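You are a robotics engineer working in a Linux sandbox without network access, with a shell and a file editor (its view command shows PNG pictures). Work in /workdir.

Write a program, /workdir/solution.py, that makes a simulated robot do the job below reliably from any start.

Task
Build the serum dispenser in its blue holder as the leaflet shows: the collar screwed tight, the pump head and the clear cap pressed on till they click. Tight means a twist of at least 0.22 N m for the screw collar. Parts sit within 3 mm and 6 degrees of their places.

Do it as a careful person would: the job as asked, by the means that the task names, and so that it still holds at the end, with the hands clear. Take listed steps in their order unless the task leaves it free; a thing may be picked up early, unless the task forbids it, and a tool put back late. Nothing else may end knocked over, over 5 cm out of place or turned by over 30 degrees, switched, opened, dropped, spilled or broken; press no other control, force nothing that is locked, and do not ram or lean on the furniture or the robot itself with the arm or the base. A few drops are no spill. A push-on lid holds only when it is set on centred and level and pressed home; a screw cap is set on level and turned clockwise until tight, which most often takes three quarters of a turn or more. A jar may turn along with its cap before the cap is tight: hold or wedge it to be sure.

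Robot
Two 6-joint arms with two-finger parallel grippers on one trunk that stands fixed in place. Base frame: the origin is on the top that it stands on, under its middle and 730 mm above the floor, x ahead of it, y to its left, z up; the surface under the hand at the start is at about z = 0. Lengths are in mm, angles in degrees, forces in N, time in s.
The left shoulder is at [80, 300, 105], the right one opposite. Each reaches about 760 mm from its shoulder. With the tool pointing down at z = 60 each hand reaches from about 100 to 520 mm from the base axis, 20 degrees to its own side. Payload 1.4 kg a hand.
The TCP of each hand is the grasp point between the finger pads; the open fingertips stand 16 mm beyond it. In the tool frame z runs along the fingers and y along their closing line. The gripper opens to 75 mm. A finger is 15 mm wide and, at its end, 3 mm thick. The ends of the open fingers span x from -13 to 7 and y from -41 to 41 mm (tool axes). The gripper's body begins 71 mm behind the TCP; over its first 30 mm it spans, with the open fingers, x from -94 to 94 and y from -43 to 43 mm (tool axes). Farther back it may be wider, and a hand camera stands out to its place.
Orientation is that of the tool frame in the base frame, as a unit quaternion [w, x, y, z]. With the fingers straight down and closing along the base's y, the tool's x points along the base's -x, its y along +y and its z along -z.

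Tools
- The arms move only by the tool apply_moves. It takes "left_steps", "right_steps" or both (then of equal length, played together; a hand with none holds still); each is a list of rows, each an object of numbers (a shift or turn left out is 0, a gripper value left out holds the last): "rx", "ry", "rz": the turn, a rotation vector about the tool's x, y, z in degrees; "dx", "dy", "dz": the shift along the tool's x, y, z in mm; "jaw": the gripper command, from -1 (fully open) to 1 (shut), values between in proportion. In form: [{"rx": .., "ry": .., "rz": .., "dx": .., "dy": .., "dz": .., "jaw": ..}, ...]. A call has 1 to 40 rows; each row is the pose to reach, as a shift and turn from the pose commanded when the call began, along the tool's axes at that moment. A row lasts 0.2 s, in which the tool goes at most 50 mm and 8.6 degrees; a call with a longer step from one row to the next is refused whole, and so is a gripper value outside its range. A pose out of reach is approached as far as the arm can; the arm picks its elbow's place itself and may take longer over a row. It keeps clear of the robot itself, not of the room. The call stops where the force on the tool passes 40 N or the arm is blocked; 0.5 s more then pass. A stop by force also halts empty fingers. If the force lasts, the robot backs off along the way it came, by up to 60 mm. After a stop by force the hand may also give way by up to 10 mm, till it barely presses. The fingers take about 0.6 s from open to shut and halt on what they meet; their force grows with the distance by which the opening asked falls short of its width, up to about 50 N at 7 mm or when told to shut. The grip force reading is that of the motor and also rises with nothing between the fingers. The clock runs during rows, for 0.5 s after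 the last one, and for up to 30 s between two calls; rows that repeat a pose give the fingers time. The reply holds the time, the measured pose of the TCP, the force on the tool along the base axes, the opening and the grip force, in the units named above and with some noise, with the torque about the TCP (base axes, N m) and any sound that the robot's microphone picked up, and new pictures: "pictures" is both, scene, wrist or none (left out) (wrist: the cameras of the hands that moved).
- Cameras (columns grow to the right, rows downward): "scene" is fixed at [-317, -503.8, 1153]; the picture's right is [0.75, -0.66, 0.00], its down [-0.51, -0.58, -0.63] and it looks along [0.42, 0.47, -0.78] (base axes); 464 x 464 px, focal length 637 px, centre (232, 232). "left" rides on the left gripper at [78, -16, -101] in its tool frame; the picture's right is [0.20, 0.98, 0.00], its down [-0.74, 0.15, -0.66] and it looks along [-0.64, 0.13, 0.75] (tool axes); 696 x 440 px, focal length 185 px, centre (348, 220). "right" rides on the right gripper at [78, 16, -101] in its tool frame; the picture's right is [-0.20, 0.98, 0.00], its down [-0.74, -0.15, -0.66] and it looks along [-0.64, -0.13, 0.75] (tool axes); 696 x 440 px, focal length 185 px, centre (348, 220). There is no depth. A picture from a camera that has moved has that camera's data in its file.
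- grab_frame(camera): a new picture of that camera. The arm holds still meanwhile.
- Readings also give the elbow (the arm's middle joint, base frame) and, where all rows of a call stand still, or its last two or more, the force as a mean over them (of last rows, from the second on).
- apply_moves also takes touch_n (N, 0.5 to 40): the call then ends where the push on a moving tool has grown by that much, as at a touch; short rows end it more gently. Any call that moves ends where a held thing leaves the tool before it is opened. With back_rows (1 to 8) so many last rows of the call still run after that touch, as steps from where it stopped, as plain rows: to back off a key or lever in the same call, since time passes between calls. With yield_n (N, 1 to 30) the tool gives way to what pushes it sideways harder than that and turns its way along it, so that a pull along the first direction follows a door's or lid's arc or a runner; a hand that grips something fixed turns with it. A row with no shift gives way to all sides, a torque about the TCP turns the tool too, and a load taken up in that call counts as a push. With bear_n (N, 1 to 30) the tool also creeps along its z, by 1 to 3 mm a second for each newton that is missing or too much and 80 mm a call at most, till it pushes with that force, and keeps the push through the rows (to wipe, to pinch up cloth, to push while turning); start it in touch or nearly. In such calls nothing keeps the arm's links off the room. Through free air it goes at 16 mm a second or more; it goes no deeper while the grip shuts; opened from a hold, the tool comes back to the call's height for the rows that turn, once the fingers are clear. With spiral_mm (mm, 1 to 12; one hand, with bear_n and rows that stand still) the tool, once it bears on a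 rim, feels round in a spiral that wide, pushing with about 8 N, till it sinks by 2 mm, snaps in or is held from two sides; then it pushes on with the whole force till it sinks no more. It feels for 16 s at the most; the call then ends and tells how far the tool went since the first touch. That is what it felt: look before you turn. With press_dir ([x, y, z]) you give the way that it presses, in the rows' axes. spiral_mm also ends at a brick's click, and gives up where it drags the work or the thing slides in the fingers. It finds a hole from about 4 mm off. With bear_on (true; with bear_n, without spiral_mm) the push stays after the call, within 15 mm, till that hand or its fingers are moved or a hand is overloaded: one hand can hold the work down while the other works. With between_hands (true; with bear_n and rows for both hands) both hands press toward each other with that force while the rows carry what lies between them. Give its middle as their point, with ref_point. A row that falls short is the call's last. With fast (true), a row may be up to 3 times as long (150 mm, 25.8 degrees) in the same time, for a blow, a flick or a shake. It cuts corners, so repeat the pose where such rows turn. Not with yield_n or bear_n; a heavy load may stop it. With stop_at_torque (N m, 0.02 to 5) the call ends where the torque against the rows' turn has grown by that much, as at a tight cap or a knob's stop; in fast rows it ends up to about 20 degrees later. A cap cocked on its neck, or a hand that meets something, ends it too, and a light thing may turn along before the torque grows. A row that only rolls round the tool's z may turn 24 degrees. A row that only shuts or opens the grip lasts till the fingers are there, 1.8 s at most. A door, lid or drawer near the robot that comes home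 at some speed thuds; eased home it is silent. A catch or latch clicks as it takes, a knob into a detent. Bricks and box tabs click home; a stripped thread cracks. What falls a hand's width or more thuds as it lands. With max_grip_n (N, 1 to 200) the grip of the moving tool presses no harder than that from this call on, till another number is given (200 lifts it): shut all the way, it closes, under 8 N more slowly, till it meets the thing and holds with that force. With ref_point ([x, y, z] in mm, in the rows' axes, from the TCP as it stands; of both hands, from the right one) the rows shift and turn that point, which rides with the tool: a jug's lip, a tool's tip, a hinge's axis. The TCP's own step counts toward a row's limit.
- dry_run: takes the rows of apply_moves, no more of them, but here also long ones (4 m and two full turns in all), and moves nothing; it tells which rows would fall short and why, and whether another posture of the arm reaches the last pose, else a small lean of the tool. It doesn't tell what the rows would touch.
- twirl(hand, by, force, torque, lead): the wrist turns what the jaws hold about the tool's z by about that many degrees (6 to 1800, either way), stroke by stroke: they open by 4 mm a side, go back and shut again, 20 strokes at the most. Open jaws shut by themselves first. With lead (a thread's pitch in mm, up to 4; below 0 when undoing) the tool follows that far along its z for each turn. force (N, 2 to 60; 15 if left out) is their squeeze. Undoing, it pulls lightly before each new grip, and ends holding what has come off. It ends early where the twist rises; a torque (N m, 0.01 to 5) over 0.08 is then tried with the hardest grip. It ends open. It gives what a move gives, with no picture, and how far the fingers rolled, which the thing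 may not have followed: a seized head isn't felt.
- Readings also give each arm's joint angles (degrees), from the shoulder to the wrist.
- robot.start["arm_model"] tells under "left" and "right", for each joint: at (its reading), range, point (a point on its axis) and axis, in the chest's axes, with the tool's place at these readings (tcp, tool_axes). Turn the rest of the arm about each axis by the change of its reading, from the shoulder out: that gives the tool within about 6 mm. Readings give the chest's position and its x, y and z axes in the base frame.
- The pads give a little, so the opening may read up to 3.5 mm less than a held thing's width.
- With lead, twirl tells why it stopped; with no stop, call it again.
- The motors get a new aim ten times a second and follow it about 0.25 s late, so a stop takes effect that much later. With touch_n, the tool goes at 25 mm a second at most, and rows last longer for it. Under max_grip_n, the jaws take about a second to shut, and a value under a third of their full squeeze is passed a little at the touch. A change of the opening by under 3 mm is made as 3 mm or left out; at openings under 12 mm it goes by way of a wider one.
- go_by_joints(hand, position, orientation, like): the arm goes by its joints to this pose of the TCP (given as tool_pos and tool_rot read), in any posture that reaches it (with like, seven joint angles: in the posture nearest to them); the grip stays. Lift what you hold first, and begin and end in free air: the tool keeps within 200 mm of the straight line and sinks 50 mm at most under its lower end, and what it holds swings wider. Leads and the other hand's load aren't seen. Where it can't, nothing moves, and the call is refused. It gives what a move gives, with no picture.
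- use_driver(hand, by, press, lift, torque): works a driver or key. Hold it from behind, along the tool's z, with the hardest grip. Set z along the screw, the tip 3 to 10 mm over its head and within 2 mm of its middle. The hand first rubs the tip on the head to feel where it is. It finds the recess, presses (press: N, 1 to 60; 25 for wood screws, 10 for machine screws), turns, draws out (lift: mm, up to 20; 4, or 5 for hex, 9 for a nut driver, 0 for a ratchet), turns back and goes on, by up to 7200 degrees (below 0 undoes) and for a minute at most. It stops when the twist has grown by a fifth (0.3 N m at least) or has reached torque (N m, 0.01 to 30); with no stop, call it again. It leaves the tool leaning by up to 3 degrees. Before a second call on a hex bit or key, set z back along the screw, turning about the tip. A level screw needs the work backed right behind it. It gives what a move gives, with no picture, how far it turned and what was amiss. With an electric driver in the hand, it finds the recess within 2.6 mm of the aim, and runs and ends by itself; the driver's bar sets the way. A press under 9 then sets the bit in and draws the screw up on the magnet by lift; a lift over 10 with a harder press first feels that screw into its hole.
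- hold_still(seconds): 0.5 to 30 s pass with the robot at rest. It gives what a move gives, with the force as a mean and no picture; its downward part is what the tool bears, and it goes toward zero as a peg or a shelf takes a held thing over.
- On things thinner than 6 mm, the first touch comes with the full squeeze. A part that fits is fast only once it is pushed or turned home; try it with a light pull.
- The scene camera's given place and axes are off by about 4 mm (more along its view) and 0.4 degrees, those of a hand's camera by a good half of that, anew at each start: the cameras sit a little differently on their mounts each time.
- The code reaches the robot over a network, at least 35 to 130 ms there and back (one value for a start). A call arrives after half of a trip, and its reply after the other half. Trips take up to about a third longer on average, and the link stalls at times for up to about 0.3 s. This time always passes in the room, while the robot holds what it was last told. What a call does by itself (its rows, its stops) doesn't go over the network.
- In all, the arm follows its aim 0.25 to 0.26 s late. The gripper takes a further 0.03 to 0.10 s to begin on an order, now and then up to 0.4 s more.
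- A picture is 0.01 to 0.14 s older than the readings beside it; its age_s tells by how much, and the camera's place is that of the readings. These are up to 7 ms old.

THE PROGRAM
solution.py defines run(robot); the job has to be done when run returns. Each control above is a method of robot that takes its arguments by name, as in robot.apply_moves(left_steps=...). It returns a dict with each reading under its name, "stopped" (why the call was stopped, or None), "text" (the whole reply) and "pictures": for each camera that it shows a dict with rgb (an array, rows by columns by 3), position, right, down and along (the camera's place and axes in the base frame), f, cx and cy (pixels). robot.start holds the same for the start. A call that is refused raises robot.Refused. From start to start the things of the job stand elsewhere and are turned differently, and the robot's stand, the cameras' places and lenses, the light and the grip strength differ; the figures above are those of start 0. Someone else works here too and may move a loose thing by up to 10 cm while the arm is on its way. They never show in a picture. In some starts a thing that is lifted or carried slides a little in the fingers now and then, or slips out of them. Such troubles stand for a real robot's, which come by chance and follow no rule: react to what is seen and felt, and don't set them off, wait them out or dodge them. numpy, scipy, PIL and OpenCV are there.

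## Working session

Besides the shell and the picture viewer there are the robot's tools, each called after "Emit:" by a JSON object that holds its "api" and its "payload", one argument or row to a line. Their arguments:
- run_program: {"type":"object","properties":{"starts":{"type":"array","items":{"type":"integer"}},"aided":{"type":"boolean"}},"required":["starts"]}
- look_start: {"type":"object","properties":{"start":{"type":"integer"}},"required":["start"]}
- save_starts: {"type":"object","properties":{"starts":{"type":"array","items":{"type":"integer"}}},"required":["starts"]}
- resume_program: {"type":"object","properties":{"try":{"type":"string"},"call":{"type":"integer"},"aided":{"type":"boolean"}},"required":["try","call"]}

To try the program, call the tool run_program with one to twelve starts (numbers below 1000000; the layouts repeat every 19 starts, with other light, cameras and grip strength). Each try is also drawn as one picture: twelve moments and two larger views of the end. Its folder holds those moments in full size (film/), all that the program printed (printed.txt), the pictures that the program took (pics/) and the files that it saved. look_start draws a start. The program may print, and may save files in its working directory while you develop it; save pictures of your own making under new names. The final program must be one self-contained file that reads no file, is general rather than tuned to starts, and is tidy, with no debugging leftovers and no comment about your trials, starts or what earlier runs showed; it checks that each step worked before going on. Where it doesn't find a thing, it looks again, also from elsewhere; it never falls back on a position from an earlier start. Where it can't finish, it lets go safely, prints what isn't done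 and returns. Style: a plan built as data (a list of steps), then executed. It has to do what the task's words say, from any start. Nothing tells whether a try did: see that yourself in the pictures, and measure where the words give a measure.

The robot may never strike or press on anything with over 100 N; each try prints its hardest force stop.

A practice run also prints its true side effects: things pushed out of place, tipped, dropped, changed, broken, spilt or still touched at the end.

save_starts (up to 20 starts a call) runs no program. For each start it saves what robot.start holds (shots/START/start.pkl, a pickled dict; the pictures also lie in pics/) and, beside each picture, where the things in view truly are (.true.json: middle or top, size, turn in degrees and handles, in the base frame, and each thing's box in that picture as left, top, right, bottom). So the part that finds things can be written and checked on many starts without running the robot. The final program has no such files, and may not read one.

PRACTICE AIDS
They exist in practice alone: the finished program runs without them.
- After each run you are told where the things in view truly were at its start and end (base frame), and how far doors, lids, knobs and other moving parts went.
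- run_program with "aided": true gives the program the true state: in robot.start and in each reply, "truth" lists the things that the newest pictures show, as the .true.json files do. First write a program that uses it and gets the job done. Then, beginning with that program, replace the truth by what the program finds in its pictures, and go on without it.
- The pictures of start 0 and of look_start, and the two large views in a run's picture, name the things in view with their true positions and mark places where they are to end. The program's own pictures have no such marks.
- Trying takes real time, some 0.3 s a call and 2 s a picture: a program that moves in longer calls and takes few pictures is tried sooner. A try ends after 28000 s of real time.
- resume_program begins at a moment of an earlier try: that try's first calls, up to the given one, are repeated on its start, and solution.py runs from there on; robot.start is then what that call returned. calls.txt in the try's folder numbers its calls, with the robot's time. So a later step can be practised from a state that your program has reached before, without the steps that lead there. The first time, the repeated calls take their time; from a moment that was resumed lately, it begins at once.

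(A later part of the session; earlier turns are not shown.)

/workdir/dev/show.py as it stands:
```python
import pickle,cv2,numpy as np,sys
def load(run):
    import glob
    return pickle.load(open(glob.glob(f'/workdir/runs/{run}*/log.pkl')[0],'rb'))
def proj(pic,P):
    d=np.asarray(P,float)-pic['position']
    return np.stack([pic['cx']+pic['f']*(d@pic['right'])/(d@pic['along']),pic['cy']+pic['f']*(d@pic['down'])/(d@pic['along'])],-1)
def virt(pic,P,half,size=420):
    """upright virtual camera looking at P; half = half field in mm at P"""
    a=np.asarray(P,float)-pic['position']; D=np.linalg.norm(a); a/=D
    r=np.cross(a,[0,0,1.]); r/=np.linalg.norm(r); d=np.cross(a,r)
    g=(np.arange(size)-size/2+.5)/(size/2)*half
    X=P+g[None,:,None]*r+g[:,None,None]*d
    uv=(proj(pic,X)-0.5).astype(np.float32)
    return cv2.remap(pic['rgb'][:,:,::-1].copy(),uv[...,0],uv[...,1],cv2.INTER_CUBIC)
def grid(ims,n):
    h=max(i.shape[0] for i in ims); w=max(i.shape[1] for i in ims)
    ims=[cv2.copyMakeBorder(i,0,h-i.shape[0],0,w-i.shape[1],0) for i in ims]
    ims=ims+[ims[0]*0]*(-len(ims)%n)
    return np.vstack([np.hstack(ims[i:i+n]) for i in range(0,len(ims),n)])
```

```bash
cd /workdir && cat src/c_vision.py src/d_calib.py
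```

```text
# ------------------------------------------------------------------ pictures

# The hand in its tool frame. A finger is given from its inner face outward: (x, thickness, z).
FINGER = np.array([(x, y, z) for z, far, near, thick in ((16.5, -2, 7, 3), (8, -10, 8, 4), (0, -18, 8, 8),
                                                       (-20, -38, 8, 12), (-40, -65, 8, 25), (-60, -90, 8, 33))
                   for x in (far, near) for y in (0, thick)], float)
PALM = grid([-100, 10], [-52, 52], [-58, -105])
SIGHT_STEPS = np.geomspace(0.8, 160, 56)
EDGE_NOISE = 0.3


class View:
    """One picture of a hand camera, and where it was taken."""

    def __init__(self, arm, picture):
        self.arm, self.slack, self.width = arm, arm.slack, arm.width
        self.q = arm.solve(lens_pose(picture) @ inv(arm.lens), arm.q, arm.chain)[0]
        self.rgb, self.focal = picture["rgb"], picture["f"]
        self.centre = np.array([picture["cx"], picture["cy"]])
        self.locate()

    def locate(self):
        self.tool = self.arm.true_chain(self.q, self.slack)[0]
        self.camera = self.tool @ self.arm.mount
        self.__dict__.pop("hidden", None)

    @property
    def eye(self):
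        return self.camera[:3, 3]

    def pixels(self, points):
        local = (points - self.eye) @ self.camera[:3, :3]
        return self.centre + self.focal * local[..., :2] / np.maximum(local[..., 2:], 1.0)

    def rays(self, pixels):
        slopes = (pixels - self.centre) / self.focal
        return unit(np.concatenate([slopes, np.ones_like(slopes[..., :1])], -1) @ self.camera[:3, :3].T)

    @cached_property
    def hidden(self):
        """1 where the hand itself fills the picture, and along its margin."""
        mask = np.zeros(self.rgb.shape[:2], np.uint8)
        for corners in [PALM] + [(FINGER + [0, self.width / 2, 0]) * [1, side, 1] for side in (-1, 1)]:
            hull = cv2.convexHull(self.pixels(carry(self.tool, corners)).astype(np.int32))
            cv2.fillConvexPoly(mask, hull, 1)
        mask[[0, -1]] = mask[:, [0, -1]] = 1
        return cv2.dilate(mask, np.ones((5, 5), np.uint8))

    def shows(self, points):
        return sample(self.hidden, self.pixels(points), cv2.INTER_NEAREST) == 0

    @cached_property
    def tones(self):
        """Brightness, red, blue and roughness of each pixel, against those of the table."""
        logs = np.log(cv2.GaussianBlur(self.rgb, (0, 0), 0.7).astype(np.float32) + 12)
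        light, hue = logs.mean(2), logs[..., ::2] - logs[..., 1:2]
        ground = grid(np.arange(0, 450, 10.0), self.eye[1] + np.arange(-400, 400, 10.0), [0.0])
        greys = sample(hue, self.pixels(ground[self.shows(ground)]))
        greys = np.r_[greys[np.linalg.norm(greys, axis=1) < 0.2], np.zeros((10, 2))]
        around = np.log(cv2.medianBlur(self.rgb.mean(2).astype(np.uint8), 61).astype(np.float32) + 12)
        rough = np.sqrt(cv2.GaussianBlur((light - cv2.GaussianBlur(light, (0, 0), 2)) ** 2, (0, 0), 1.2))
        return np.dstack([light - around, hue - np.median(greys, axis=0), rough]).astype(np.float16)

    def likeness(self, shape):
        """From 0 to 1 for each pixel: how well it has the shape's tone."""
        low, high = np.float32(shape.tone).T
        return np.exp2(-np.square(np.square(np.square((2 * self.tones - low - high) / (high - low)))).sum(2))

    def grain(self, blur):
        """The direction of the edges as a doubled angle, fading out where there are none."""
        image = cv2.GaussianBlur(self.rgb.astype(np.float32), (0, 0), 0.6)
        dx, dy = (cv2.Sobel(image, -1, *order, scale=1 / 8) for order in ((1, 0), (0, 1)))
        parts = np.stack([dx * dx - dy * dy, 2 * dx * dy, dx * dx + dy * dy], -1).sum(2)
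        parts = parts[..., :2] / (parts[..., 2:] + 25)
        return cv2.GaussianBlur(parts, (0, 0), blur)

    def edges(self, pixels, normals, reach):
        """How far along each normal the likeliest edge lies, and how clear it is."""
        steps = np.arange(-reach - 1, reach + 1.01, 0.25)
        along = normals[:, None, ::-1] * [1, -1]
        line = pixels[:, None] + steps[:, None] * normals[:, None]
        image = self.rgb.astype(np.float32)
        strip = np.mean([sample(image, line + k * along, cv2.INTER_CUBIC) for k in (-1, 0, 1)], axis=0)
        rise = np.linalg.norm(strip[:, 6:] - strip[:, :-6], axis=2)
        before, here, after, steps = rise[:, :-2], rise[:, 1:-1], rise[:, 2:], steps[4:-4]
        peaks = here * ((here > before) & (here >= after))
        best = np.arange(len(peaks)), (np.sqrt(peaks) * np.exp(-(steps / reach) ** 2)).argmax(1)
        bend = np.minimum(before - 2 * here + after, -1e-6)[best]
        offsets = steps[best[1]] + 0.25 * np.clip((before - after)[best] / (2 * bend), -1, 1)
        return offsets, np.clip((peaks[best] - 5) / 20, 0, 1)

    def trace(self, thing, others=()):
        """The points of a thing's outline that can be seen from here, and their normals in the picture."""
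        points, tangents = thing.shape.outline((self.eye - thing.at) @ thing.pose[:3, :3])
        points, tangents = carry(thing.pose, points), tangents @ thing.pose[:3, :3].T
        seen = self.shows(points)
        sight = points[:, None] + unit(self.eye - points)[:, None] * SIGHT_STEPS[:, None]
        seen &= thing.distance(sight, hollow=True).min(1) > -0.2
        for other in others:
            if other is not thing and np.linalg.norm(other.middle - sight, axis=-1).min() < other.shape.height + 40:
                seen &= other.distance(sight[:, 4:], hollow=True).min(1) > 0.2
        points, tangents = points[seen], tangents[seen]
        return points, unit(self.pixels(points + 0.2 * tangents) - self.pixels(points))[:, ::-1] * [1, -1]


def sample(image, pixels, method=cv2.INTER_LINEAR):
    flat = np.clip(pixels - 0.5, -9, 9999).reshape(-1, 2).astype(np.float32)
    rows = np.resize(flat, (len(flat) // 1024 + 1, 1024, 2))
    values = cv2.remap(image, rows, None, method, borderMode=cv2.BORDER_REPLICATE)
    return values.reshape((-1,) + image.shape[2:])[:len(flat)].reshape(pixels.shape[:-1] + image.shape[2:])


def agreement(view, grain, points, normals):
    """For each point, how well the picture's edges run along the outline there."""
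    doubled = np.stack([normals[..., 0] ** 2 - normals[..., 1] ** 2, 2 * normals[..., 0] * normals[..., 1]], -1)
    return (sample(grain, view.pixels(points)) * doubled).sum(-1)


@dataclass
class Fit:
    motion: np.ndarray      # carries the things from where they were thought to be to where they are seen
    evidence: np.ndarray    # rows of (weights, miss): what the edges alone say of a further twist of the pivot
    match: float            # the share of the outline that lies on an edge
    count: int              # the number of outline points in sight


def fit(views, things, pivot, spread, others=(), reaches=(3, 2, 1.5, 1.2, 1.2)):
    """Moves things as one body till their outlines lie on the pictures' edges.

    The body may turn about and shift along the pivot's axes by about spread.
    """
    spread, change = np.maximum(spread, 1e-4), np.zeros(6)
    for reach in reaches:
        at = pivot @ twist(change)
        body = [thing.moved(at @ inv(pivot)) for thing in things]
        rows, hits = [np.zeros((7, 7))], [np.zeros(0)]
        for view in views:
            for thing in body:
                points, normals = view.trace(thing, body + [other for other in others if other not in things])
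                if not len(points):
                    continue
                pixels = view.pixels(points)
                offsets, clear = view.edges(pixels, normals, reach)
                rates = np.stack([((view.pixels(points + 0.1 * axis) - pixels) * normals).sum(1) / 0.1
                                  for axis in at[:3, :3].T], -1)
                turns = np.radians(np.cross(carry(inv(at), points), rates))
                trust = clear / (1 + (3 * offsets / reach) ** 2) * min(1, 25 / len(points))
                rows.append(np.c_[turns, rates, offsets] * np.sqrt(trust)[:, None] / EDGE_NOISE)
                hits.append(np.minimum(2 * clear, 1) * np.exp(-(offsets / 0.7) ** 4))
        evidence = np.linalg.qr(np.concatenate(rows), mode="r")[:6]
        step = np.linalg.lstsq(np.r_[evidence[:, :6], np.diag(1 / spread)], np.r_[evidence[:, 6], -change / spread])[0]
        change = change + step
    evidence[:, 6] -= evidence[:, :6] @ step
    hits = np.concatenate(hits)
    return Fit(pivot @ twist(change) @ inv(pivot), evidence, hits.sum() / max(len(hits), 1), len(hits))


def search(views, thing, span, step, others=(), yaws=(0.0,), blur=1.2):
    """The level shift within span, and the turn, at which a thing's outline agrees best with the pictures."""
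    marks = np.arange(-span, span + step / 2, step)
    shifts = grid(marks, marks, [0.0])
    grains = [view.grain(blur) for view in views]
    best = (-1.0, thing)
    for yaw in yaws:
        turned = Thing(thing.shape, thing.pose @ upright(np.zeros(3), yaw))
        total, count = np.zeros(len(shifts)), 10
        for view, grain in zip(views, grains):
            points, normals = view.trace(turned, [other for other in others if other is not thing])
            total += agreement(view, grain, points + shifts[:, None], normals).sum(1)
            count += len(points)
        if total.max() / count > best[0]:
            best = (total.max() / count, turned.moved(shift(*shifts[total.argmax()])))
    return best


def tone_scores(views, shape, spots):
    """For each spot on the table, how much the pictures show the shape's tone there and not beside it."""
    inside = [(r * np.cos(a), r * np.sin(a), z) for r, z in shape.patches for a in (-0.8, 0, 0.8)]
    wide, gap = shape.radius, 4 + shape.radius / 5
    beside = [(0, side * (wide + gap), shape.height * z) for side in (-1, 1) for z in (0.25, 0.75)]
    beside += [(wide + gap, 0, 0), (-wide - gap, 0, shape.height)]
    total, weight = np.zeros(len(spots)), np.full(len(spots), 0.3)
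    for view in views:
        seen = np.flatnonzero(view.shows(spots + UP * shape.height / 2))
        away = view.eye - spots[seen]
        points = carry(upright(spots[seen], bearing(away)), np.array(inside + beside))
        likeness, shown = sample(view.likeness(shape), view.pixels(points)), view.shows(points)
        trust = shown.mean(1) ** 2 * np.minimum(1, (250 / np.linalg.norm(away, axis=1)) ** 2)
        total[seen] += trust * (likeness[:, :len(inside)].mean(1) - likeness[:, len(inside):].mean(1))
        weight[seen] += trust
    return total / weight


def best_spots(scores, spots, apart, count):
    scores = scores.copy()
    for _ in range(count):
        best = scores.argmax()
        if scores[best] < 0.1:
            break
        yield spots[best], scores[best]
        scores[np.linalg.norm(spots - spots[best], axis=1) < apart] = 0


def closest(views, thing, count):
    shown = [view for view in views if view.shows(thing.middle) and np.linalg.norm(view.eye - thing.at) < 480]
    return sorted(shown, key=lambda view: np.linalg.norm(view.eye - thing.at))[:count]


def find(views, shape, spots, others=()):
    """The likeliest upright things of that shape on the spots: (score, thing), best first."""
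    found = []
    for spot, tone in best_spots(tone_scores(views, shape, spots), spots, shape.radius + 5, 4):
        thing = Thing(shape, upright(spot))
        near = closest(views, thing, 6)
        thing = search(near, thing, 6, 1.5, others, np.arange(0, shape.symmetry or 1, 7.5))[1]
        seen = fit(near, [thing], thing.pose, [0, 0, 5 if shape.symmetry else 0, 3, 3, 0], others)
        thing = thing.moved(seen.motion)
        found.append((tone * search(near, thing, 0, 1, others, blur=0.5)[0], thing))
    return sorted(found, key=lambda entry: -entry[0])


def point_cloud(views):
    """Points on whatever has a pattern, each met by rays from several pictures."""
    sift, marks, points = cv2.SIFT_create(1000, 3, 0.015), [], [np.zeros((0, 3))]
    for view in views:
        keys, looks = sift.detectAndCompute(cv2.cvtColor(view.rgb, cv2.COLOR_RGB2GRAY), 1 - view.hidden)
        if len(keys) > 10:
            rays = view.rays(np.array([key.pt for key in keys]) + 0.25).astype(np.float32)
            marks.append((view.eye.astype(np.float32), rays, np.sqrt(looks / looks.sum(1, keepdims=True))))
    for (eye, rays, looks), (eye2, rays2, looks2) in combinations(marks, 2):
        base = eye2 - eye
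        alike = looks @ looks2.T * (np.abs(unit(np.cross(rays, base)) @ rays2.T) < 0.005)
        best, first = alike.argmax(1), alike.max(1)
        alike[np.arange(len(best)), best] = 0
        normal = np.cross(rays, rays2[best])
        depths = [(np.cross(base, ray) * normal).sum(1) / ((normal ** 2).sum(1) + 1e-9) for ray in (rays2[best], rays)]
        good = (first > 0.87) & (1 - first < 0.6 * (1 - alike.max(1))) & (np.linalg.norm(normal, axis=1) > 0.12)
        good &= (np.min(depths, 0) > 140) & (np.max(depths, 0) < 650)
        met = (eye + rays * depths[0][:, None])[good]
        points.append(np.delete(met, cKDTree(met).query_pairs(8, output_type="ndarray")[:, 1], axis=0))
    points = np.concatenate(points)
    return points[cKDTree(points).query_ball_point(points, 4, return_length=True) >= 3]


def leaning_board(points):
    """Points all over the largest leaning face in the cloud, blank parts included."""
    points = points[(points[:, 2] > 25) & (points[:, 2] < 300)]
    normals = turn(np.outer(np.arange(-60, 61, 1.5), UP))[:, None] @ turn(np.outer(np.arange(10, 40, 1.5), [0, 1, 0]))
    normals = normals[..., 0].reshape(-1, 3)
    counts = np.array([np.histogram(points @ normal, np.arange(-200, 900, 6))[0] for normal in normals])
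    if counts.max() < 20:
        return np.zeros((0, 3))
    which, layer = np.unravel_index(counts.argmax(), counts.shape)
    normal, depth = normals[which], -197 + 6 * layer
    across = unit(np.cross(UP, normal))
    upward = np.cross(normal, across)
    ends = np.percentile(points[np.abs(points @ normal - depth) < 5] @ across, [1, 99])
    face = grid(np.arange(ends[0] - 50, ends[1] + 50, 8), np.arange(-600, 900, 8)) @ [across, upward]
    face += (depth - 4) * normal
    return face[(face[:, 2] > 0) & (face[:, 2] < 280)]


# ------------------------------------------------------------------ calibration

VIEW_SCATTER = np.array([0.1, 0.1, 0.1, 0.3, 0.3, 0.3])


@dataclass
class Sighting:
    """A thing that stands on the table, as one picture shows it."""
    view: View
    thing: Thing
    seen: np.ndarray        # its pose in the camera's frame
    evidence: np.ndarray


def sight(view, thing, guess=None, others=(), reaches=(2, 1.5, 1.2, 1.2)):
    """A sighting of the thing near its known pose, or near the guess, if its outline is there."""
    guess = guess or thing
    spread = [2, 2, 2 if guess.shape.symmetry else 0, 4, 4, 4]
    found = fit([view], [guess], guess.pose, spread, [other for other in others if other is not thing], reaches)
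    if found.count < 25 or found.match < 0.45:
        return None
    scatter = found.evidence[:, :6] * VIEW_SCATTER
    evidence = np.linalg.solve(np.linalg.cholesky(np.eye(6) + scatter @ scatter.T), found.evidence)
    return Sighting(view, thing, inv(view.camera) @ found.motion @ guess.pose, evidence)


def adjust(sightings, rounds=4, tolerance=3.0):
    """Finds the arms' errors and the things' places that explain all sightings best."""
    arms = list(dict.fromkeys(s.view.arm for s in sightings))
    things = list(dict.fromkeys(s.thing for s in sightings))
    size, split = len(ERROR_SPREAD), len(ERROR_SPREAD) * len(arms)
    state = np.concatenate([(arm.errors - USUAL_ERRORS) / ERROR_SPREAD for arm in arms] + [np.zeros(3 * len(things))])
    pull = np.r_[np.ones(split), np.ravel([(0.01, 0.01, 0.01 if t.shape.symmetry else 100) for t in things])]
    evidence = np.array([s.evidence for s in sightings])
    unseen = inv([s.seen for s in sightings])

    def unpack(states):
        errors = USUAL_ERRORS + ERROR_SPREAD * states[:, :split].reshape(len(states), -1, size)
        moves = states[:, split:].reshape(len(states), -1, 3)
        return errors, np.array([t.pose for t in things]) @ upright(moves * [1, 1, 0], moves[..., 2])

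    def misses(states):
        errors, poses = unpack(states)
        cameras = np.zeros((len(states), len(sightings), 4, 4))
        for i, arm in enumerate(arms):
            own = [k for k, s in enumerate(sightings) if s.view.arm is arm]
            q, slack = (np.array([getattr(sightings[k].view, key) for k in own]) for key in ("q", "slack"))
            tools = arm.true_chain(q, slack, errors[:, i, None])[0]
            cameras[:, own] = tools @ arm.lens @ twist(errors[:, i, None, MOUNT])
        gaps = twist_of(unseen @ inv(cameras) @ poses[:, [things.index(s.thing) for s in sightings]])
        return (evidence[..., :6] @ gaps[..., None])[..., 0] - evidence[..., 6]

    for left in range(rounds, 0, -1):
        miss = misses(state + 1e-3 * np.eye(len(state) + 1, len(state), -1))
        trust = 1 / np.sqrt(1 + (miss[0] ** 2).sum(1, keepdims=True) / (tolerance * 1.5 ** (left - 1)) ** 2)
        rates = ((miss[1:] - miss[0]) * trust).reshape(len(state), -1).T / 1e-3
        state -= np.linalg.lstsq(np.r_[rates, np.diag(pull)], np.r_[(miss[0] * trust).ravel(), pull * state])[0]
    errors, poses = unpack(state[None])
    for arm, found in zip(arms, errors[0]):
        arm.errors = found
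    for thing, found in zip(things, poses[0]):
        thing.pose = found
    return np.linalg.norm(misses(np.r_[state[:split], np.zeros(3 * len(things))][None])[0], axis=1)
```

```bash
cd /workdir && cat src/e_bench.py src/f_plan.py src/g_parts.py
```

```text
# ------------------------------------------------------------------ the bench

SWEEP = (35, 0, -35, -65)       # bearings of the first look round, counted away from the other arm
# Places to look at the holder from: ahead of it, beside it, height, the hand's yaw and its pitch.
HOLDER_VIEWS = ((-20, -120, 135, -30, 10), (-40, -90, 140, 45, 15), (-90, 0, 135, 0, 35), (0, 0, 130, 0, 10),
                (40, 0, 200, 0, 30), (-40, 90, 140, -45, 15), (-20, 120, 135, 30, 10))
HOLDER_REACH = 540.0
FOUND_SCORE = 0.15
TRUNK = Shape("trunk", ((disc(55), 0, 65), (disc(28), 65, 600)), (), (), ())
SHOULDER = Shape("shoulder", ((disc(60), 0, 150),), (), (), ())


def spots_round(middle, radius, step):
    marks = np.arange(-radius, radius + 1.0, step)
    spots = grid(marks, marks, [0.0])
    spots = spots[np.linalg.norm(spots, axis=1) <= radius] + middle * [1, 1, 0]
    return spots[spots[:, 0] > 10]


def ring_pose(arm, swing):
    """A pose high up and close to the arm's foot, clear of all that stands on the table."""
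    return hand_pose(arm.foot + turn(swing * UP) @ [205, 0, 180], swing, 10)


class Bench:
    """What is known of the table: the holder, the stack in it, the loose parts and what else is in the way."""

    def __init__(self, robot):
        self.robot = robot
        self.arms = [Arm(robot, side) for side in ("left", "right")]
        self.views = [View(arm, robot.start["pictures"][arm.side]) for arm in self.arms]
        self.sightings, self.stack, self.loose = [], [], {}
        self.holder, self.clutter, self.clutter_girth = None, None, None
        self.frame = [Thing(TRUNK, np.eye(4))] + [Thing(SHOULDER, shift(*arm.foot)) for arm in self.arms]

    @property
    def things(self):
        return [self.holder, *self.stack, *self.loose.values()]

    @property
    def workers(self):
        return [arm for arm in self.arms if np.linalg.norm(self.holder.at - arm.foot) < HOLDER_REACH]

    def look(self, arm):
        self.views.append(View(arm, self.robot.grab_frame(camera=arm.side)["pictures"][arm.side]))
        return self.views[-1]

    def sweep(self, swings):
        for arm in self.arms:
            arm.move(ring_pose(arm, bearing(arm.pose[:3, 3] - arm.foot)))
        for arm in self.arms:
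            for swing in swings:
                arm.move(ring_pose(arm, swing * arm.outward))
                self.look(arm)
            arm.move(ring_pose(arm, 25 * arm.outward))

    def spot_holder(self, view, spots, yaws):
        """The holder as one picture shows it, to a camera that is not yet calibrated."""
        for spot, _ in best_spots(tone_scores([view], HOLDER, spots), spots, 60, 3):
            score, guess = search([view], Thing(HOLDER, upright(spot)), 18, 3, yaws=yaws, blur=1.8)
            sighting = sight(view, self.holder, guess, reaches=(5, 4, 3, 2, 1.5, 1.2, 1.2))
            if score > 0.3 and sighting:
                return sighting
        return None

    def find_holder(self):
        for swings in (SWEEP, (80, 55, 15, -15, -50, -80)):
            self.sweep(swings)
            seen = [self.spot_holder(view, spots_round(view.eye, 480, 6), np.arange(-90, 90, 6.0))
                    for view in self.views]
            poses = np.array([s.view.camera @ s.seen for s in seen if s]).reshape(-1, 4, 4)
            votes = (np.linalg.norm(poses[:, None, :3, 3] - poses[:, :3, 3], axis=2) < 60).sum(1)
            if len(poses) and votes.max() >= 2:
                best = poses[votes.argmax()]
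                self.holder = Thing(HOLDER, upright(best[:3, 3] * [1, 1, 0], bearing(best[:3, 0])))
                return
        raise Failed("the blue holder was not found")

    def circle_holder(self, arm):
        swing = bearing(self.holder.at - arm.foot)
        for ahead, beside, height, yaw, pitch in HOLDER_VIEWS:
            at = self.holder.at + turn(swing * UP) @ [ahead, beside, height]
            poses = hand_pose(at, swing + yaw, pitch + np.arange(0, 25, 8))
            eyes = (poses @ arm.mount)[:, :3, 3]
            good = (arm.solve(poses)[1] > 4) & (np.hypot(*(eyes - arm.foot)[:, :2].T) > 90) & (eyes[:, 2] > 125)
            if good.any():
                arm.move(poses[good.argmax()])
                self.look(arm)
        arm.move(ring_pose(arm, 25 * arm.outward))

    def calibrate(self, rounds=3):
        """Adjusts arms and places to the sightings; the stack goes with the holder."""
        before = self.holder.pose
        adjust(self.sightings, rounds)
        for thing in self.stack:
            thing.pose = self.holder.pose @ inv(before) @ thing.pose
        for view in self.views:
            view.locate()

    def sight_all(self, views, things):
        seen = (sight(view, thing, others=self.things) for view in views for thing in things
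                if np.linalg.norm(view.eye - thing.at) < 420)
        return [sighting for sighting in seen if sighting]

    def free_spots(self, middle, radius):
        spots = spots_round(middle, radius, 3)
        return spots[np.min([thing.distance(spots + UP) for thing in self.things], axis=0) > 3]

    def survey(self, shapes):
        """Finds the holder, calibrates the arms on it, then finds the parts and maps what else stands there."""
        self.find_holder()
        for arm in self.workers:
            self.circle_holder(arm)
        self.views = [view for view in self.views if view.arm in self.workers]
        yaws = bearing(self.holder.pose[:3, 0]) + np.arange(-12, 13, 3.0)
        seen = (self.spot_holder(view, spots_round(self.holder.at, 75, 4), yaws) for view in self.views)
        self.sightings = [sighting for sighting in seen if sighting]
        for rounds in (8, 4, 4):
            if len(self.sightings) < 4:
                raise Failed("the holder was not seen well enough to calibrate the arms")
            self.calibrate(rounds)
            self.sightings = self.sight_all(self.views, [self.holder])
        for shape in shapes:
            found = find(self.views, shape, self.free_spots(self.holder.at, 380), self.things)
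            if found and found[0][0] > FOUND_SCORE:
                self.loose[shape] = found[0][1]
        for _ in range(2):
            self.sightings = self.sight_all(self.views, self.things)
            self.calibrate()
        self.map_clutter()

    def map_clutter(self):
        """Keeps the leaflet's face, and a column under every other point that belongs to no part."""
        cloud = point_cloud(self.views)
        cloud = cloud[(cloud[:, 2] > 8) & (np.min([t.distance(cloud) for t in self.things + self.frame], axis=0) > 12)]
        board = leaning_board(cloud)
        rest = cloud[(cKDTree(board).query(cloud)[0] > 20) & (cloud[:, 2] < 170)]
        rest = rest[cKDTree(rest).query_ball_point(rest, 35, return_length=True) >= 6]
        columns = np.concatenate([rest * [1, 1, share] for share in (0.2, 0.4, 0.6, 0.8, 1)])
        self.clutter = cKDTree(np.r_[board, columns, [[0, 0, -999]]])
        self.clutter_girth = np.r_[np.zeros(len(board)), np.tile(2 + 0.3 * rest[:, 2], 5), 0]


# ------------------------------------------------------------------ keeping clear

# The hand as balls (x, y, z, radius) in its tool frame; a finger's y counts from its inner face.
FINGER_BALLS = np.array([(2, 1.5, 12, 4), (2, 3, 4, 6), (-8, 3, 4, 6), (1, 5, -8, 7), (-10, 5, -8, 7), (-20, 5, -8, 6),
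                         (0, 7, -22, 9), (-16, 7, -22, 9), (-32, 7, -22, 9),
                         (-4, 12, -40, 14), (-28, 12, -40, 14), (-52, 12, -40, 14)], float)
BODY_BALLS = np.r_[grid([-84, -58, -32, -8], [-35, 0, 35], [-74], [19]),
                   [(-50, 0, -115, 45), (-45, 0, -160, 42), (-45, 0, -205, 42), (20, 0, -125, 18), (52, 0, -122, 18)]]
CAMERA_BALL = np.array([7.0, 0, -4, 23])
SAFE_GAP = 18.0


def hand_balls(arm, opening):
    fingers = [(FINGER_BALLS + [0, opening / 2, 0, 0]) * [1, side, 1, 1] for side in (-1, 1)]
    return np.concatenate([*fingers, BODY_BALLS, [CAMERA_BALL + np.r_[arm.mount[:3, 3], 0]]])


def part_balls(shape, grip):
    """A held part as balls in the tool frame."""
    rims = np.concatenate([section.rim(z)[0][::4] for section, *ends in shape.solids for z in ends])
    return np.c_[carry(grip, rims), np.ones(len(rims))]


def clearance(bench, poses, balls, ignore=()):
    """For each pose of the tool, the smallest gap between the balls and anything that stands on the table."""
    middles = carry(poses, balls[:, :3])
    gaps, nearest = bench.clutter.query(middles, eps=0.2)
    gaps = gaps - bench.clutter_girth[nearest]
    for thing in bench.things + bench.frame:
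        if thing not in ignore:
            gaps = np.minimum(gaps, thing.distance(middles))
    gaps = np.minimum(gaps, np.where(balls[:, 2] < -50, middles[..., 2], np.inf))
    return (gaps - balls[:, 3]).min(-1)


def crowding(gap):
    return (np.maximum(SAFE_GAP - gap, 0) / 6) ** 2


def strain(room):
    """The cost of working near the end of the arm's reach."""
    return np.where(room > 1, (np.maximum(12 - room, 0) / 6) ** 2, np.inf)


def route(bench, arm, goal, ignore=()):
    """Poses to pass on the way to the goal: up and inward as far as is needed to keep clear."""
    start = arm.pose
    balls = hand_balls(arm, arm.width if arm.held else arm.opening)
    if arm.held:
        balls = np.r_[balls, part_balls(arm.held, arm.grip)]
    ends = clearance(bench, np.array([start, goal]), balls, ignore)
    best = (np.inf, [goal])
    for height, radius in grid([0, 70, 100, 130, 160, 180, 200, 225], [900, 420, 340, 260]):
        stops = []
        for pose in (start, goal):
            reach = (pose[:3, 3] - arm.foot) * [1, 1, 0]
            lifted = shift(z=max(height - pose[2, 3], 0)) @ pose
            while arm.solve(lifted)[1] < 2 and lifted[2, 3] > pose[2, 3]:
                lifted = shift(z=-min(15, lifted[2, 3] - pose[2, 3])) @ lifted
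            inward = -unit(reach) * max(np.linalg.norm(reach) - radius, 0)
            stops.append([lifted, shift(*inward[:2], max(height - pose[2, 3], 0)) @ pose])
        stops = [start, *stops[0], *stops[1][::-1], goal]
        stops = [b for a, b in zip(stops, stops[1:]) if not np.allclose(a, b, atol=0.01)]
        poses = np.concatenate([arm.path(b, 25, a) for a, b in zip([start] + stops, stops)] + [[goal]])
        run = np.cumsum(np.linalg.norm(np.diff(poses[:, :3, 3], axis=0, prepend=[start[:3, 3]]), axis=1))
        wanted = np.minimum(np.minimum(ends[0] + 0.15 * run, ends[1] + 0.15 * (run[-1] - run)), SAFE_GAP + 6)
        lack = max((wanted - clearance(bench, poses, balls, ignore)).max(), 0)
        cost = lack ** 2 + run[-1] / 20
        if cost < best[0] and arm.solve(poses)[1].min() > 0:
            best = (cost, stops)
            if lack < 0.5:
                break
    return best[1]


def travel(bench, arm, goal, ignore=()):
    for stop in route(bench, arm, goal, ignore):
        if arm.move(stop, 25 if arm.held else 35):
            raise Failed(f"the {arm.side} arm was stopped on its way: {arm.reply['stopped']}")


@dataclass(frozen=True)
class Part:
    """How a part is taken and where it goes; heights are those of its foot."""
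    shape: Shape
    width: float            # between the fingers
    hold_at: float          # the height on the part at which it is held
    finger_depth: float     # how far beyond the TCP the fingers hold it
    squeeze: float
    enters_at: float        # above the foot of the part below: where it first meets the stack
    released_at: float      # where the fingers let go of it
    seated_at: float        # where it belongs
    base: Shape             # the part that these heights count from

    @property
    def opening(self):
        return min(self.width + 18, JAW_SPAN)

    def hand_at(self, foot, yaw, pitch):
        return hand_pose(foot + self.hold_at * UP, yaw, pitch) @ shift(-2, 0, -self.finger_depth)

    @property
    def hover(self):
        """How far above its grip the open hand is clear of the part."""
        return self.shape.height - self.hold_at + 16 - self.finger_depth + 18


def best_yaws(bench, arm, part, thing, lifts, pitches, ignore):
    """For each pitch, the best yaw for the hand to hold the thing at these heights over its place, and its cost."""
    swing = bearing(thing.at - arm.foot)
    yaws = swing + np.arange(-90, 91, 10.0)
    if part.shape.symmetry:
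        yaws = swing + wrap(bearing(thing.pose[:3, 0]) - swing + np.arange(0, 360, part.shape.symmetry))
    poses = shift(z=np.array(lifts))[:, None, None] @ part.hand_at(thing.at, yaws, pitches[:, None])
    costs = strain(arm.solve(poses)[1].min(0)) + ((yaws - swing) / 50) ** 2
    costs += crowding(clearance(bench, poses, hand_balls(arm, part.opening), ignore).min(0))
    return yaws[costs.argmin(1)], costs.min(1)


def plan_grasp(bench, part, thing, seat):
    """The arm and the hand's pitch and yaws that take the thing and bring it to its seat most easily."""
    pitches = np.arange(0, 41, 2.5)
    lifts = [part.released_at - part.seated_at, part.enters_at - part.seated_at + 12]
    options = []
    for arm in bench.workers:
        take, take_costs = best_yaws(bench, arm, part, thing, [0, part.hover, max(part.hover, 60)], pitches, [thing])
        put, put_costs = best_yaws(bench, arm, part, seat, lifts, pitches, [thing, bench.holder, *bench.stack])
        costs = take_costs + put_costs + (pitches / 12) ** 2
        best = costs.argmin()
        options.append((costs[best], arm, pitches[best], take[best], put[best]))
    cost, *choice = min(options, key=lambda option: option[0])
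    if not np.isfinite(cost):
        raise Failed(f"the {part.shape.name} is out of reach")
    return choice


PARTS = {part.shape: part for part in (
    Part(CASE, 40, 60, 4, 30, 38, 6, 6, HOLDER),
    Part(CARTRIDGE, 30, 84, 8, 30, 82, 8, 3, CASE),
    Part(INSERT, 18, 22, 11, 30, 88, 74.5, 74, CARTRIDGE),
    Part(COLLAR, 41.5, 18, 4, 30, 122.5, 76, 72, CASE),
    Part(SPRING, 12, 8.5, 10, 15, 45.5, 28, 26, INSERT),
    Part(HEAD, 22, 17, 6, 50, 45.5, 33, 33, INSERT),
    Part(CAP, 40, 30, 4, 15, 63, 24, 24, COLLAR))}
```

```bash
cd /workdir && cat dev/hook.py dev/d2.py dev/d3.py dev/lib.py
```

```text
import pickle,glob,json,copy,time as _time
class Log:
    def __init__(s,robot,base=0):
        s._r=robot; s.start=robot.start; s.Refused=robot.Refused; s.log=[('start',{},robot.start)]; s.base=base
    def __getattr__(s,n):
        f=getattr(s._r,n)
        def g(**kw):
            r=f(**kw); s.log.append((n,kw,r)); return r
        return g
    @property
    def n(s): return s.base+len(s.log)-1
    def save(s): pickle.dump(s.log,open('log.pkl','wb'))
np.set_printoptions(precision=2,suppress=True,linewidth=170)
_CL=('Bench','Arm','View','Thing','Sighting','Part','Job','Fit','Hand')
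class _P(pickle.Pickler):
    def persistent_id(s,o):
        if type(o).__name__ in ('Log','Tape','Fake'): return ('robot',)
        if isinstance(o,Shape): return ('shape',o.name)
        if isinstance(o,type) and o.__name__ in _CL: return ('cls',o.__name__)
        if isinstance(o,np.ndarray) and o.shape[:2] in((440,696),(464,464)) and id(o) not in s.keep: return ('none',)
class _U(pickle.Unpickler):
    def find_class(s,m,n):
        return globals()[n] if n in _CL else super().find_class(m,n)
    def persistent_load(s,p):
        if p[0]=='none': return None
        if p[0]=='cls': return globals()[p[1]]
        return s.robot if p[0]=='robot' else next(v for v in globals().values() if isinstance(v,Shape) and v.name==p[1])
def dump(b,name):
    with open(name,'wb') as f:
        p=_P(f); p.keep={id(v.rgb) for v in getattr(b,'bench',b).views[-2:]}; p.dump(b)
def undump(name,robot):
    u=_U(open(name,'rb')); u.robot=robot; b=u.load()
    for v in getattr(b,'bench',b).views: v.__dict__.pop('tones',None); v.__dict__.pop('hidden',None)
    return b
class Tape:
    """plays logged replies back"""
    def __init__(s,L): s.L=L; s.k=0; s.start=L[0][2]
    def __getattr__(s,n):
        def g(**kw):
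            s.k+=1; assert s.L[s.k][0]==n,(s.k,n,s.L[s.k][0]); return s.L[s.k][2]
        return g
def draw(v,things,c=None,half=None,size=300,others=(),text=''):
    C=things[0].middle if c is None else np.asarray(c,float); half=half or max(things[0].shape.height*.7,things[0].shape.radius*1.2)+6
    a=C-v.eye; D=np.linalg.norm(a); a=a/D; r=unit(np.cross(a,UP)); d=np.cross(a,r); g=(np.arange(size)-size/2+.5)/(size/2)*half
    im=sample(np.ascontiguousarray(v.rgb[:,:,::-1]),v.pixels(C+g[None,:,None]*r+g[:,None,None]*d),cv2.INTER_CUBIC).copy()
    for t,col in zip(things,[(0,255,0),(0,255,255),(255,255,0),(255,0,255)]*3):
        P=v.trace(t,list(things)+list(others))[0]-v.eye; uv=np.c_[P@r,P@d]/(P@a)[:,None]*D/half*size/2+size/2-.5
        for u in uv: cv2.circle(im,(int(u[0]*16),int(u[1]*16)),13,col,-1,cv2.LINE_AA,4)
    cv2.putText(im,text,(3,14),0,.45,(0,0,0),3); cv2.putText(im,text,(3,14),0,.45,(0,255,255),1)
    return im
def sheet(ims,n,name):
    ims=ims+[ims[0]*0]*(-len(ims)%n); cv2.imwrite(name,np.vstack([np.hstack(ims[i:i+n]) for i in range(0,len(ims),n)]))
IM=[]
def st(arm,goal,tag):
    r=arm.reply; m=arm.pose[:3,3]-goal[:3,3]
    print(f'{robot_.n:3d} {tag:8s} z{arm.pose[2,3]:6.1f} off',m,'rot',turn_of(arm.pose[:3,:3]@goal[:3,:3].T),'F',arm.force,'w',arm.width,r[arm.side+'_grasp_force'],r['stopped'] or '',r.get('sound') or r.get('sounds') or '')
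def lower(arm,goal,step,log=True):
    start=arm.pose; n=int(np.ceil(abs(start[2,3]-goal[2,3])/step))
    for k in range(n-1,-1,-1):
        aim=shift(z=(start[2,3]-goal[2,3])*k/n)@goal; m=twist_of(inv(arm.pose)@aim)
        arm.play([twist(m/2),twist(m)])
        if log: st(arm,aim,'lower')
        if arm.reply['stopped'] or abs(arm.pose[2,3]-aim[2,3])>step+1.5: return False
    return True
def held_fit(b,arm,v,spread=(0.3,2,1,1.5,0.5,1.0)):
    th=Thing(arm.held,v.tool@arm.grip); f=fit([v],[th],v.tool@shift(2,0,8),spread,b.things); g=inv(v.tool)@f.motion@th.pose
    print('    held',twist_of(g@inv(arm.grip)),round(f.match,2),f.count); arm.grip=g; return th.moved(f.motion)
def pick(b,part):
    sh=part.shape; th=b.loose[sh]; base=[t for t in b.things if t.shape is part.base][0]; seat=Thing(sh,base.pose@shift(z=part.seated_at))
    arm,pitch,take,put=plan_grasp(b,part,th,seat); print('==',sh.name,arm.side,pitch,take,put)
    arm.opening=part.opening; U=shift(z=part.hover)@part.hand_at(th.at,take,pitch); travel(b,arm,U); st(arm,U,'hover'); arm.settle(U); st(arm,U,'settle')
    v=b.look(arm); f=fit([v],[th],th.pose,[0,0,2 if sh.symmetry else 0,2,2,0],b.things); print('    see',twist_of(inv(th.pose)@f.motion@th.pose),round(f.match,2),f.count); th.pose=f.motion@th.pose; IM.append(draw(v,[th],half=60,text='hover'))
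    G=part.hand_at(th.at,take,pitch); lower(arm,G,10,False); arm.settle(G); st(arm,G,'at')
    arm.set_jaw(0,part.squeeze,7); st(arm,G,'shut'); del b.loose[sh]
    v=b.look(arm); f=fit([v],[th],th.pose,[0,0,3 if sh.symmetry else 0,2,2,0],b.things); print('    see',twist_of(inv(th.pose)@f.motion@th.pose),round(f.match,2),f.count); th.pose=f.motion@th.pose
    arm.held=sh; arm.grip=inv(v.tool)@th.pose; print('    axis in tool',carry(arm.grip,np.array([[0,0,part.hold_at]]))[0]); IM.append(draw(v,[th],half=60,text='shut'))
    arm.move(shift(z=20)@arm.pose,10); v=b.look(arm); IM.append(draw(v,[held_fit(b,arm,v)],half=60,text='lift'))
    return arm,pitch,put,seat
def align(b,part,arm,pitch,put,seat,gap=6):
    sh=part.shape; up=part.enters_at-part.seated_at
    def goal(h):
        yaw=put+bearing((inv(hand_pose(np.zeros(3),0,pitch))@np.eye(4))[:3,0])*0+bearing((hand_pose(np.zeros(3),0,pitch)@arm.grip)[:3,0])
        if sh.symmetry: yaw=yaw+wrap(bearing(seat.pose[:3,0])-yaw,sh.symmetry)
        return upright(seat.at+h*UP,yaw)@inv(arm.grip)
    travel(b,arm,goal(up+12)); st(arm,goal(up+12),'over')
    for i in range(2):
        arm.settle(goal(up+gap),0.4); st(arm,goal(up+gap),'settle'); v=b.look(arm); th=held_fit(b,arm,v)
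        for t in [b.holder]+b.stack[-2:]:
            f=fit([v],[t],t.pose,[0,0,0,1,1,0],b.things+[th]); print('    base',t.shape.name,(f.motion@t.pose)[:2,3]-t.at[:2],round(f.match,2),f.count)
    IM.append(draw(v,[th,b.holder]+b.stack,c=th.at,half=60,text='aligned'))
    arm.settle(goal(up+gap),0.4)
    return goal
def inspect(b,arm,sh,seat,text='after'):
    v=b.look(arm); t=seat
    best=max((fit([v],[t.moved(shift(z=dz))],t.pose,[1,1,2 if sh.symmetry else 0,.3,.3,3],[x for x in b.things if x is not t]),dz) if 0 else (lambda f:(f.match,dz,f))(fit([v],[t.moved(shift(z=dz))],shift(z=dz)@t.pose,[.5,.5,2 if sh.symmetry else 0,.3,.3,3],[x for x in b.things if x is not t])) for dz in (-6,-3,0,3,6))
    t=t.moved(best[2].motion@shift(z=best[1])); print('    seated',twist_of(inv(b.holder.pose)@t.pose),round(best[0],2),best[2].count); IM.append(draw(v,[t,b.holder]+b.stack,c=t.at+UP*sh.height*.8,half=60,text=text)); return t
def put_in(b,part,arm,pitch,put,seat,step=5):
    goal=align(b,part,arm,pitch,put,seat); G=goal(part.released_at-part.seated_at); ok=lower(arm,G,step)
    arm.held=None; arm.set_jaw(part.opening); st(arm,G,'open'); arm.move(shift(z=part.hover)@arm.pose,10); st(arm,G,'up')
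    t=inspect(b,arm,part.shape,seat); b.stack.append(t)
def begin(robot,name,n):
    global robot_
    robot_=robot=Log(robot,n); b=undump(name,robot); b.views=b.views[-2:]; return robot,b
def end(robot,b):
    robot.save()
    if IM: sheet(IM,5,'/workdir/dev/v.png')
IM=[]
def st(arm,goal,tag):
    r=arm.reply; m=arm.pose[:3,3]-goal[:3,3]
    print(f'{robot_.n:3d} {tag:8s} z{arm.pose[2,3]:6.1f} off',m,'rot',turn_of(arm.pose[:3,:3]@goal[:3,:3].T),'F',arm.force,'w',arm.width,r[arm.side+'_grasp_force'],r['stopped'] or '',r.get('sound') or r.get('sounds') or '')
def lower(arm,goal,step,log=True):
    start=arm.pose; n=int(np.ceil(abs(start[2,3]-goal[2,3])/step))
    for k in range(n-1,-1,-1):
        aim=shift(z=(start[2,3]-goal[2,3])*k/n)@goal; m=twist_of(inv(arm.pose)@aim)
        arm.play([twist(m/2),twist(m)])
        if log: st(arm,aim,'lower')
        if arm.reply['stopped'] or abs(arm.pose[2,3]-aim[2,3])>step+1.5: return False
    return True
def held_fit(b,arm,v,spread=(0.3,2,1,1.5,0.5,1.0)):
    th=Thing(arm.held,v.tool@arm.grip); f=fit([v],[th],v.tool@shift(2,0,8),spread,b.things); g=inv(v.tool)@f.motion@th.pose
    print('    held',twist_of(g@inv(arm.grip)),round(f.match,2),f.count); arm.grip=g; return th.moved(f.motion)
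def pick(b,part):
    sh=part.shape; th=b.loose[sh]; base=[t for t in b.things if t.shape is part.base][0]; seat=Thing(sh,base.pose@shift(z=part.seated_at))
    arm,pitch,take,put=plan_grasp(b,part,th,seat); print('==',sh.name,arm.side,pitch,take,put)
    arm.opening=part.opening; U=shift(z=part.hover)@part.hand_at(th.at,take,pitch); travel(b,arm,U); st(arm,U,'hover'); arm.settle(U); st(arm,U,'settle')
    v=b.look(arm); f=fit([v],[th],th.pose,[0,0,2 if sh.symmetry else 0,2,2,0],b.things); print('    see',twist_of(inv(th.pose)@f.motion@th.pose),round(f.match,2),f.count); th.pose=f.motion@th.pose; IM.append(draw(v,[th],half=60,text='hover'))
    G=part.hand_at(th.at,take,pitch); lower(arm,G,10,False); arm.settle(G); st(arm,G,'at')
    arm.set_jaw(0,part.squeeze,7); st(arm,G,'shut'); del b.loose[sh]
    v=b.look(arm); f=fit([v],[th],th.pose,[0,0,3 if sh.symmetry else 0,2,2,0],b.things); print('    see',twist_of(inv(th.pose)@f.motion@th.pose),round(f.match,2),f.count); th.pose=f.motion@th.pose
    arm.held=sh; arm.grip=inv(v.tool)@th.pose; print('    axis in tool',carry(arm.grip,np.array([[0,0,part.hold_at]]))[0]); IM.append(draw(v,[th],half=60,text='shut'))
    arm.move(shift(z=20)@arm.pose,10); v=b.look(arm); IM.append(draw(v,[held_fit(b,arm,v)],half=60,text='lift'))
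    return arm,pitch,put,seat
def align(b,part,arm,pitch,put,seat,gap=6):
    sh=part.shape; up=part.enters_at-part.seated_at
    def goal(h):
        yaw=put+bearing((inv(hand_pose(np.zeros(3),0,pitch))@np.eye(4))[:3,0])*0+bearing((hand_pose(np.zeros(3),0,pitch)@arm.grip)[:3,0])
        if sh.symmetry: yaw=yaw+wrap(bearing(seat.pose[:3,0])-yaw,sh.symmetry)
        return upright(seat.at+h*UP,yaw)@inv(arm.grip)
    travel(b,arm,goal(up+12)); st(arm,goal(up+12),'over')
    for i in range(2):
        arm.settle(goal(up+gap),0.4); st(arm,goal(up+gap),'settle'); v=b.look(arm); th=held_fit(b,arm,v)
        for t in [b.holder]+b.stack[-2:]:
            f=fit([v],[t],t.pose,[0,0,0,1,1,0],b.things+[th]); print('    base',t.shape.name,(f.motion@t.pose)[:2,3]-t.at[:2],round(f.match,2),f.count)
    IM.append(draw(v,[th,b.holder]+b.stack,c=th.at,half=60,text='aligned'))
    arm.settle(goal(up+gap),0.4)
    return goal
def inspect(b,arm,sh,seat,text='after'):
    v=b.look(arm); t=seat
    best=max((fit([v],[t.moved(shift(z=dz))],t.pose,[1,1,2 if sh.symmetry else 0,.3,.3,3],[x for x in b.things if x is not t]),dz) if 0 else (lambda f:(f.match,dz,f))(fit([v],[t.moved(shift(z=dz))],shift(z=dz)@t.pose,[.5,.5,2 if sh.symmetry else 0,.3,.3,3],[x for x in b.things if x is not t])) for dz in (-6,-3,0,3,6))
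    t=t.moved(best[2].motion@shift(z=best[1])); print('    seated',twist_of(inv(b.holder.pose)@t.pose),round(best[0],2),best[2].count); IM.append(draw(v,[t,b.holder]+b.stack,c=t.at+UP*sh.height*.8,half=60,text=text)); return t
def put_in(b,part,arm,pitch,put,seat,step=5):
    goal=align(b,part,arm,pitch,put,seat); G=goal(part.released_at-part.seated_at); ok=lower(arm,G,step)
    arm.held=None; arm.set_jaw(part.opening); st(arm,G,'open'); arm.move(shift(z=part.hover)@arm.pose,10); st(arm,G,'up')
    t=inspect(b,arm,part.shape,seat); b.stack.append(t)
def begin(robot,name,n):
    global robot_
    robot_=robot=Log(robot,n); b=undump(name,robot); b.views=b.views[-2:]; return robot,b
def end(robot,b):
    robot.save()
    if IM: sheet(IM,5,'/workdir/dev/v.png')
def run(robot):
    robot,b=begin(robot,'/workdir/runs/013_start0/ck_144.pkl',144)
    try:
        arm=b.arms[0]; arm.move(shift(z=30)@arm.pose,10); R=[]
        def go(d,rows=1,**k):
            arm.play([twist(np.r_[0,0,0,d])]*rows,**k); R.append((np.array(d),rows,arm.read.copy(),arm.q.copy(),arm.force))
        for i in range(5): go([0,0,0.])
        for ax in range(3):
            for sg in (1,-1):
                for i in range(7): go(np.eye(3)[ax]*0.4*sg)
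        for i in range(4): go([0,0,0.],5)
        for sg in (1,-1):
            for i in range(6): go(np.eye(3)[0]*0.4*sg,5)
        pickle.dump(R,open('R.pkl','wb'))
    finally: end(robot,b)
"""loads src/*.py into this namespace + replay helpers"""
import sys,glob,pickle,json,time
sys.path.insert(0,'/workdir/dev')
for _f in sorted(glob.glob('/workdir/src/[a-y]_*.py')): exec(compile(open(_f).read(),_f,'exec'))
from show import grid as tile, virt
np.set_printoptions(precision=2,suppress=True,linewidth=190)
class Fake:
    def __init__(s,start): s.start=start
def survey_log(s): return pickle.load(open(f"/workdir/runs/{'009' if s<10 else '010'}_start{s}/log.pkl",'rb'))
def run_log(name): return pickle.load(open(glob.glob(f'/workdir/runs/{name}*/log.pkl')[0],'rb'))
def replay(L):
    rb=Fake(L[0][2]); arms={s:Arm(rb,s) for s in ('left','right')}; V=[]; T={}
    for k,(n,kw,r) in enumerate(L):
        if 'left_tool_pos' in r:
            for a in arms.values(): a.take(r)
        for c,p in (r.get('pictures') or {}).items():
            if c!='scene': v=View(arms[c],p); v.k=k; V.append(v)
        tr=r.get('truth') or []
        for t in tr: T[t['name']]=t
    return arms,V,T
NAMES={'square outer case':CASE,'serum cartridge':CARTRIDGE,'pump insert':INSERT,'return spring':SPRING,'screw collar':COLLAR,'pump head':HEAD,'clear cap':CAP}
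```

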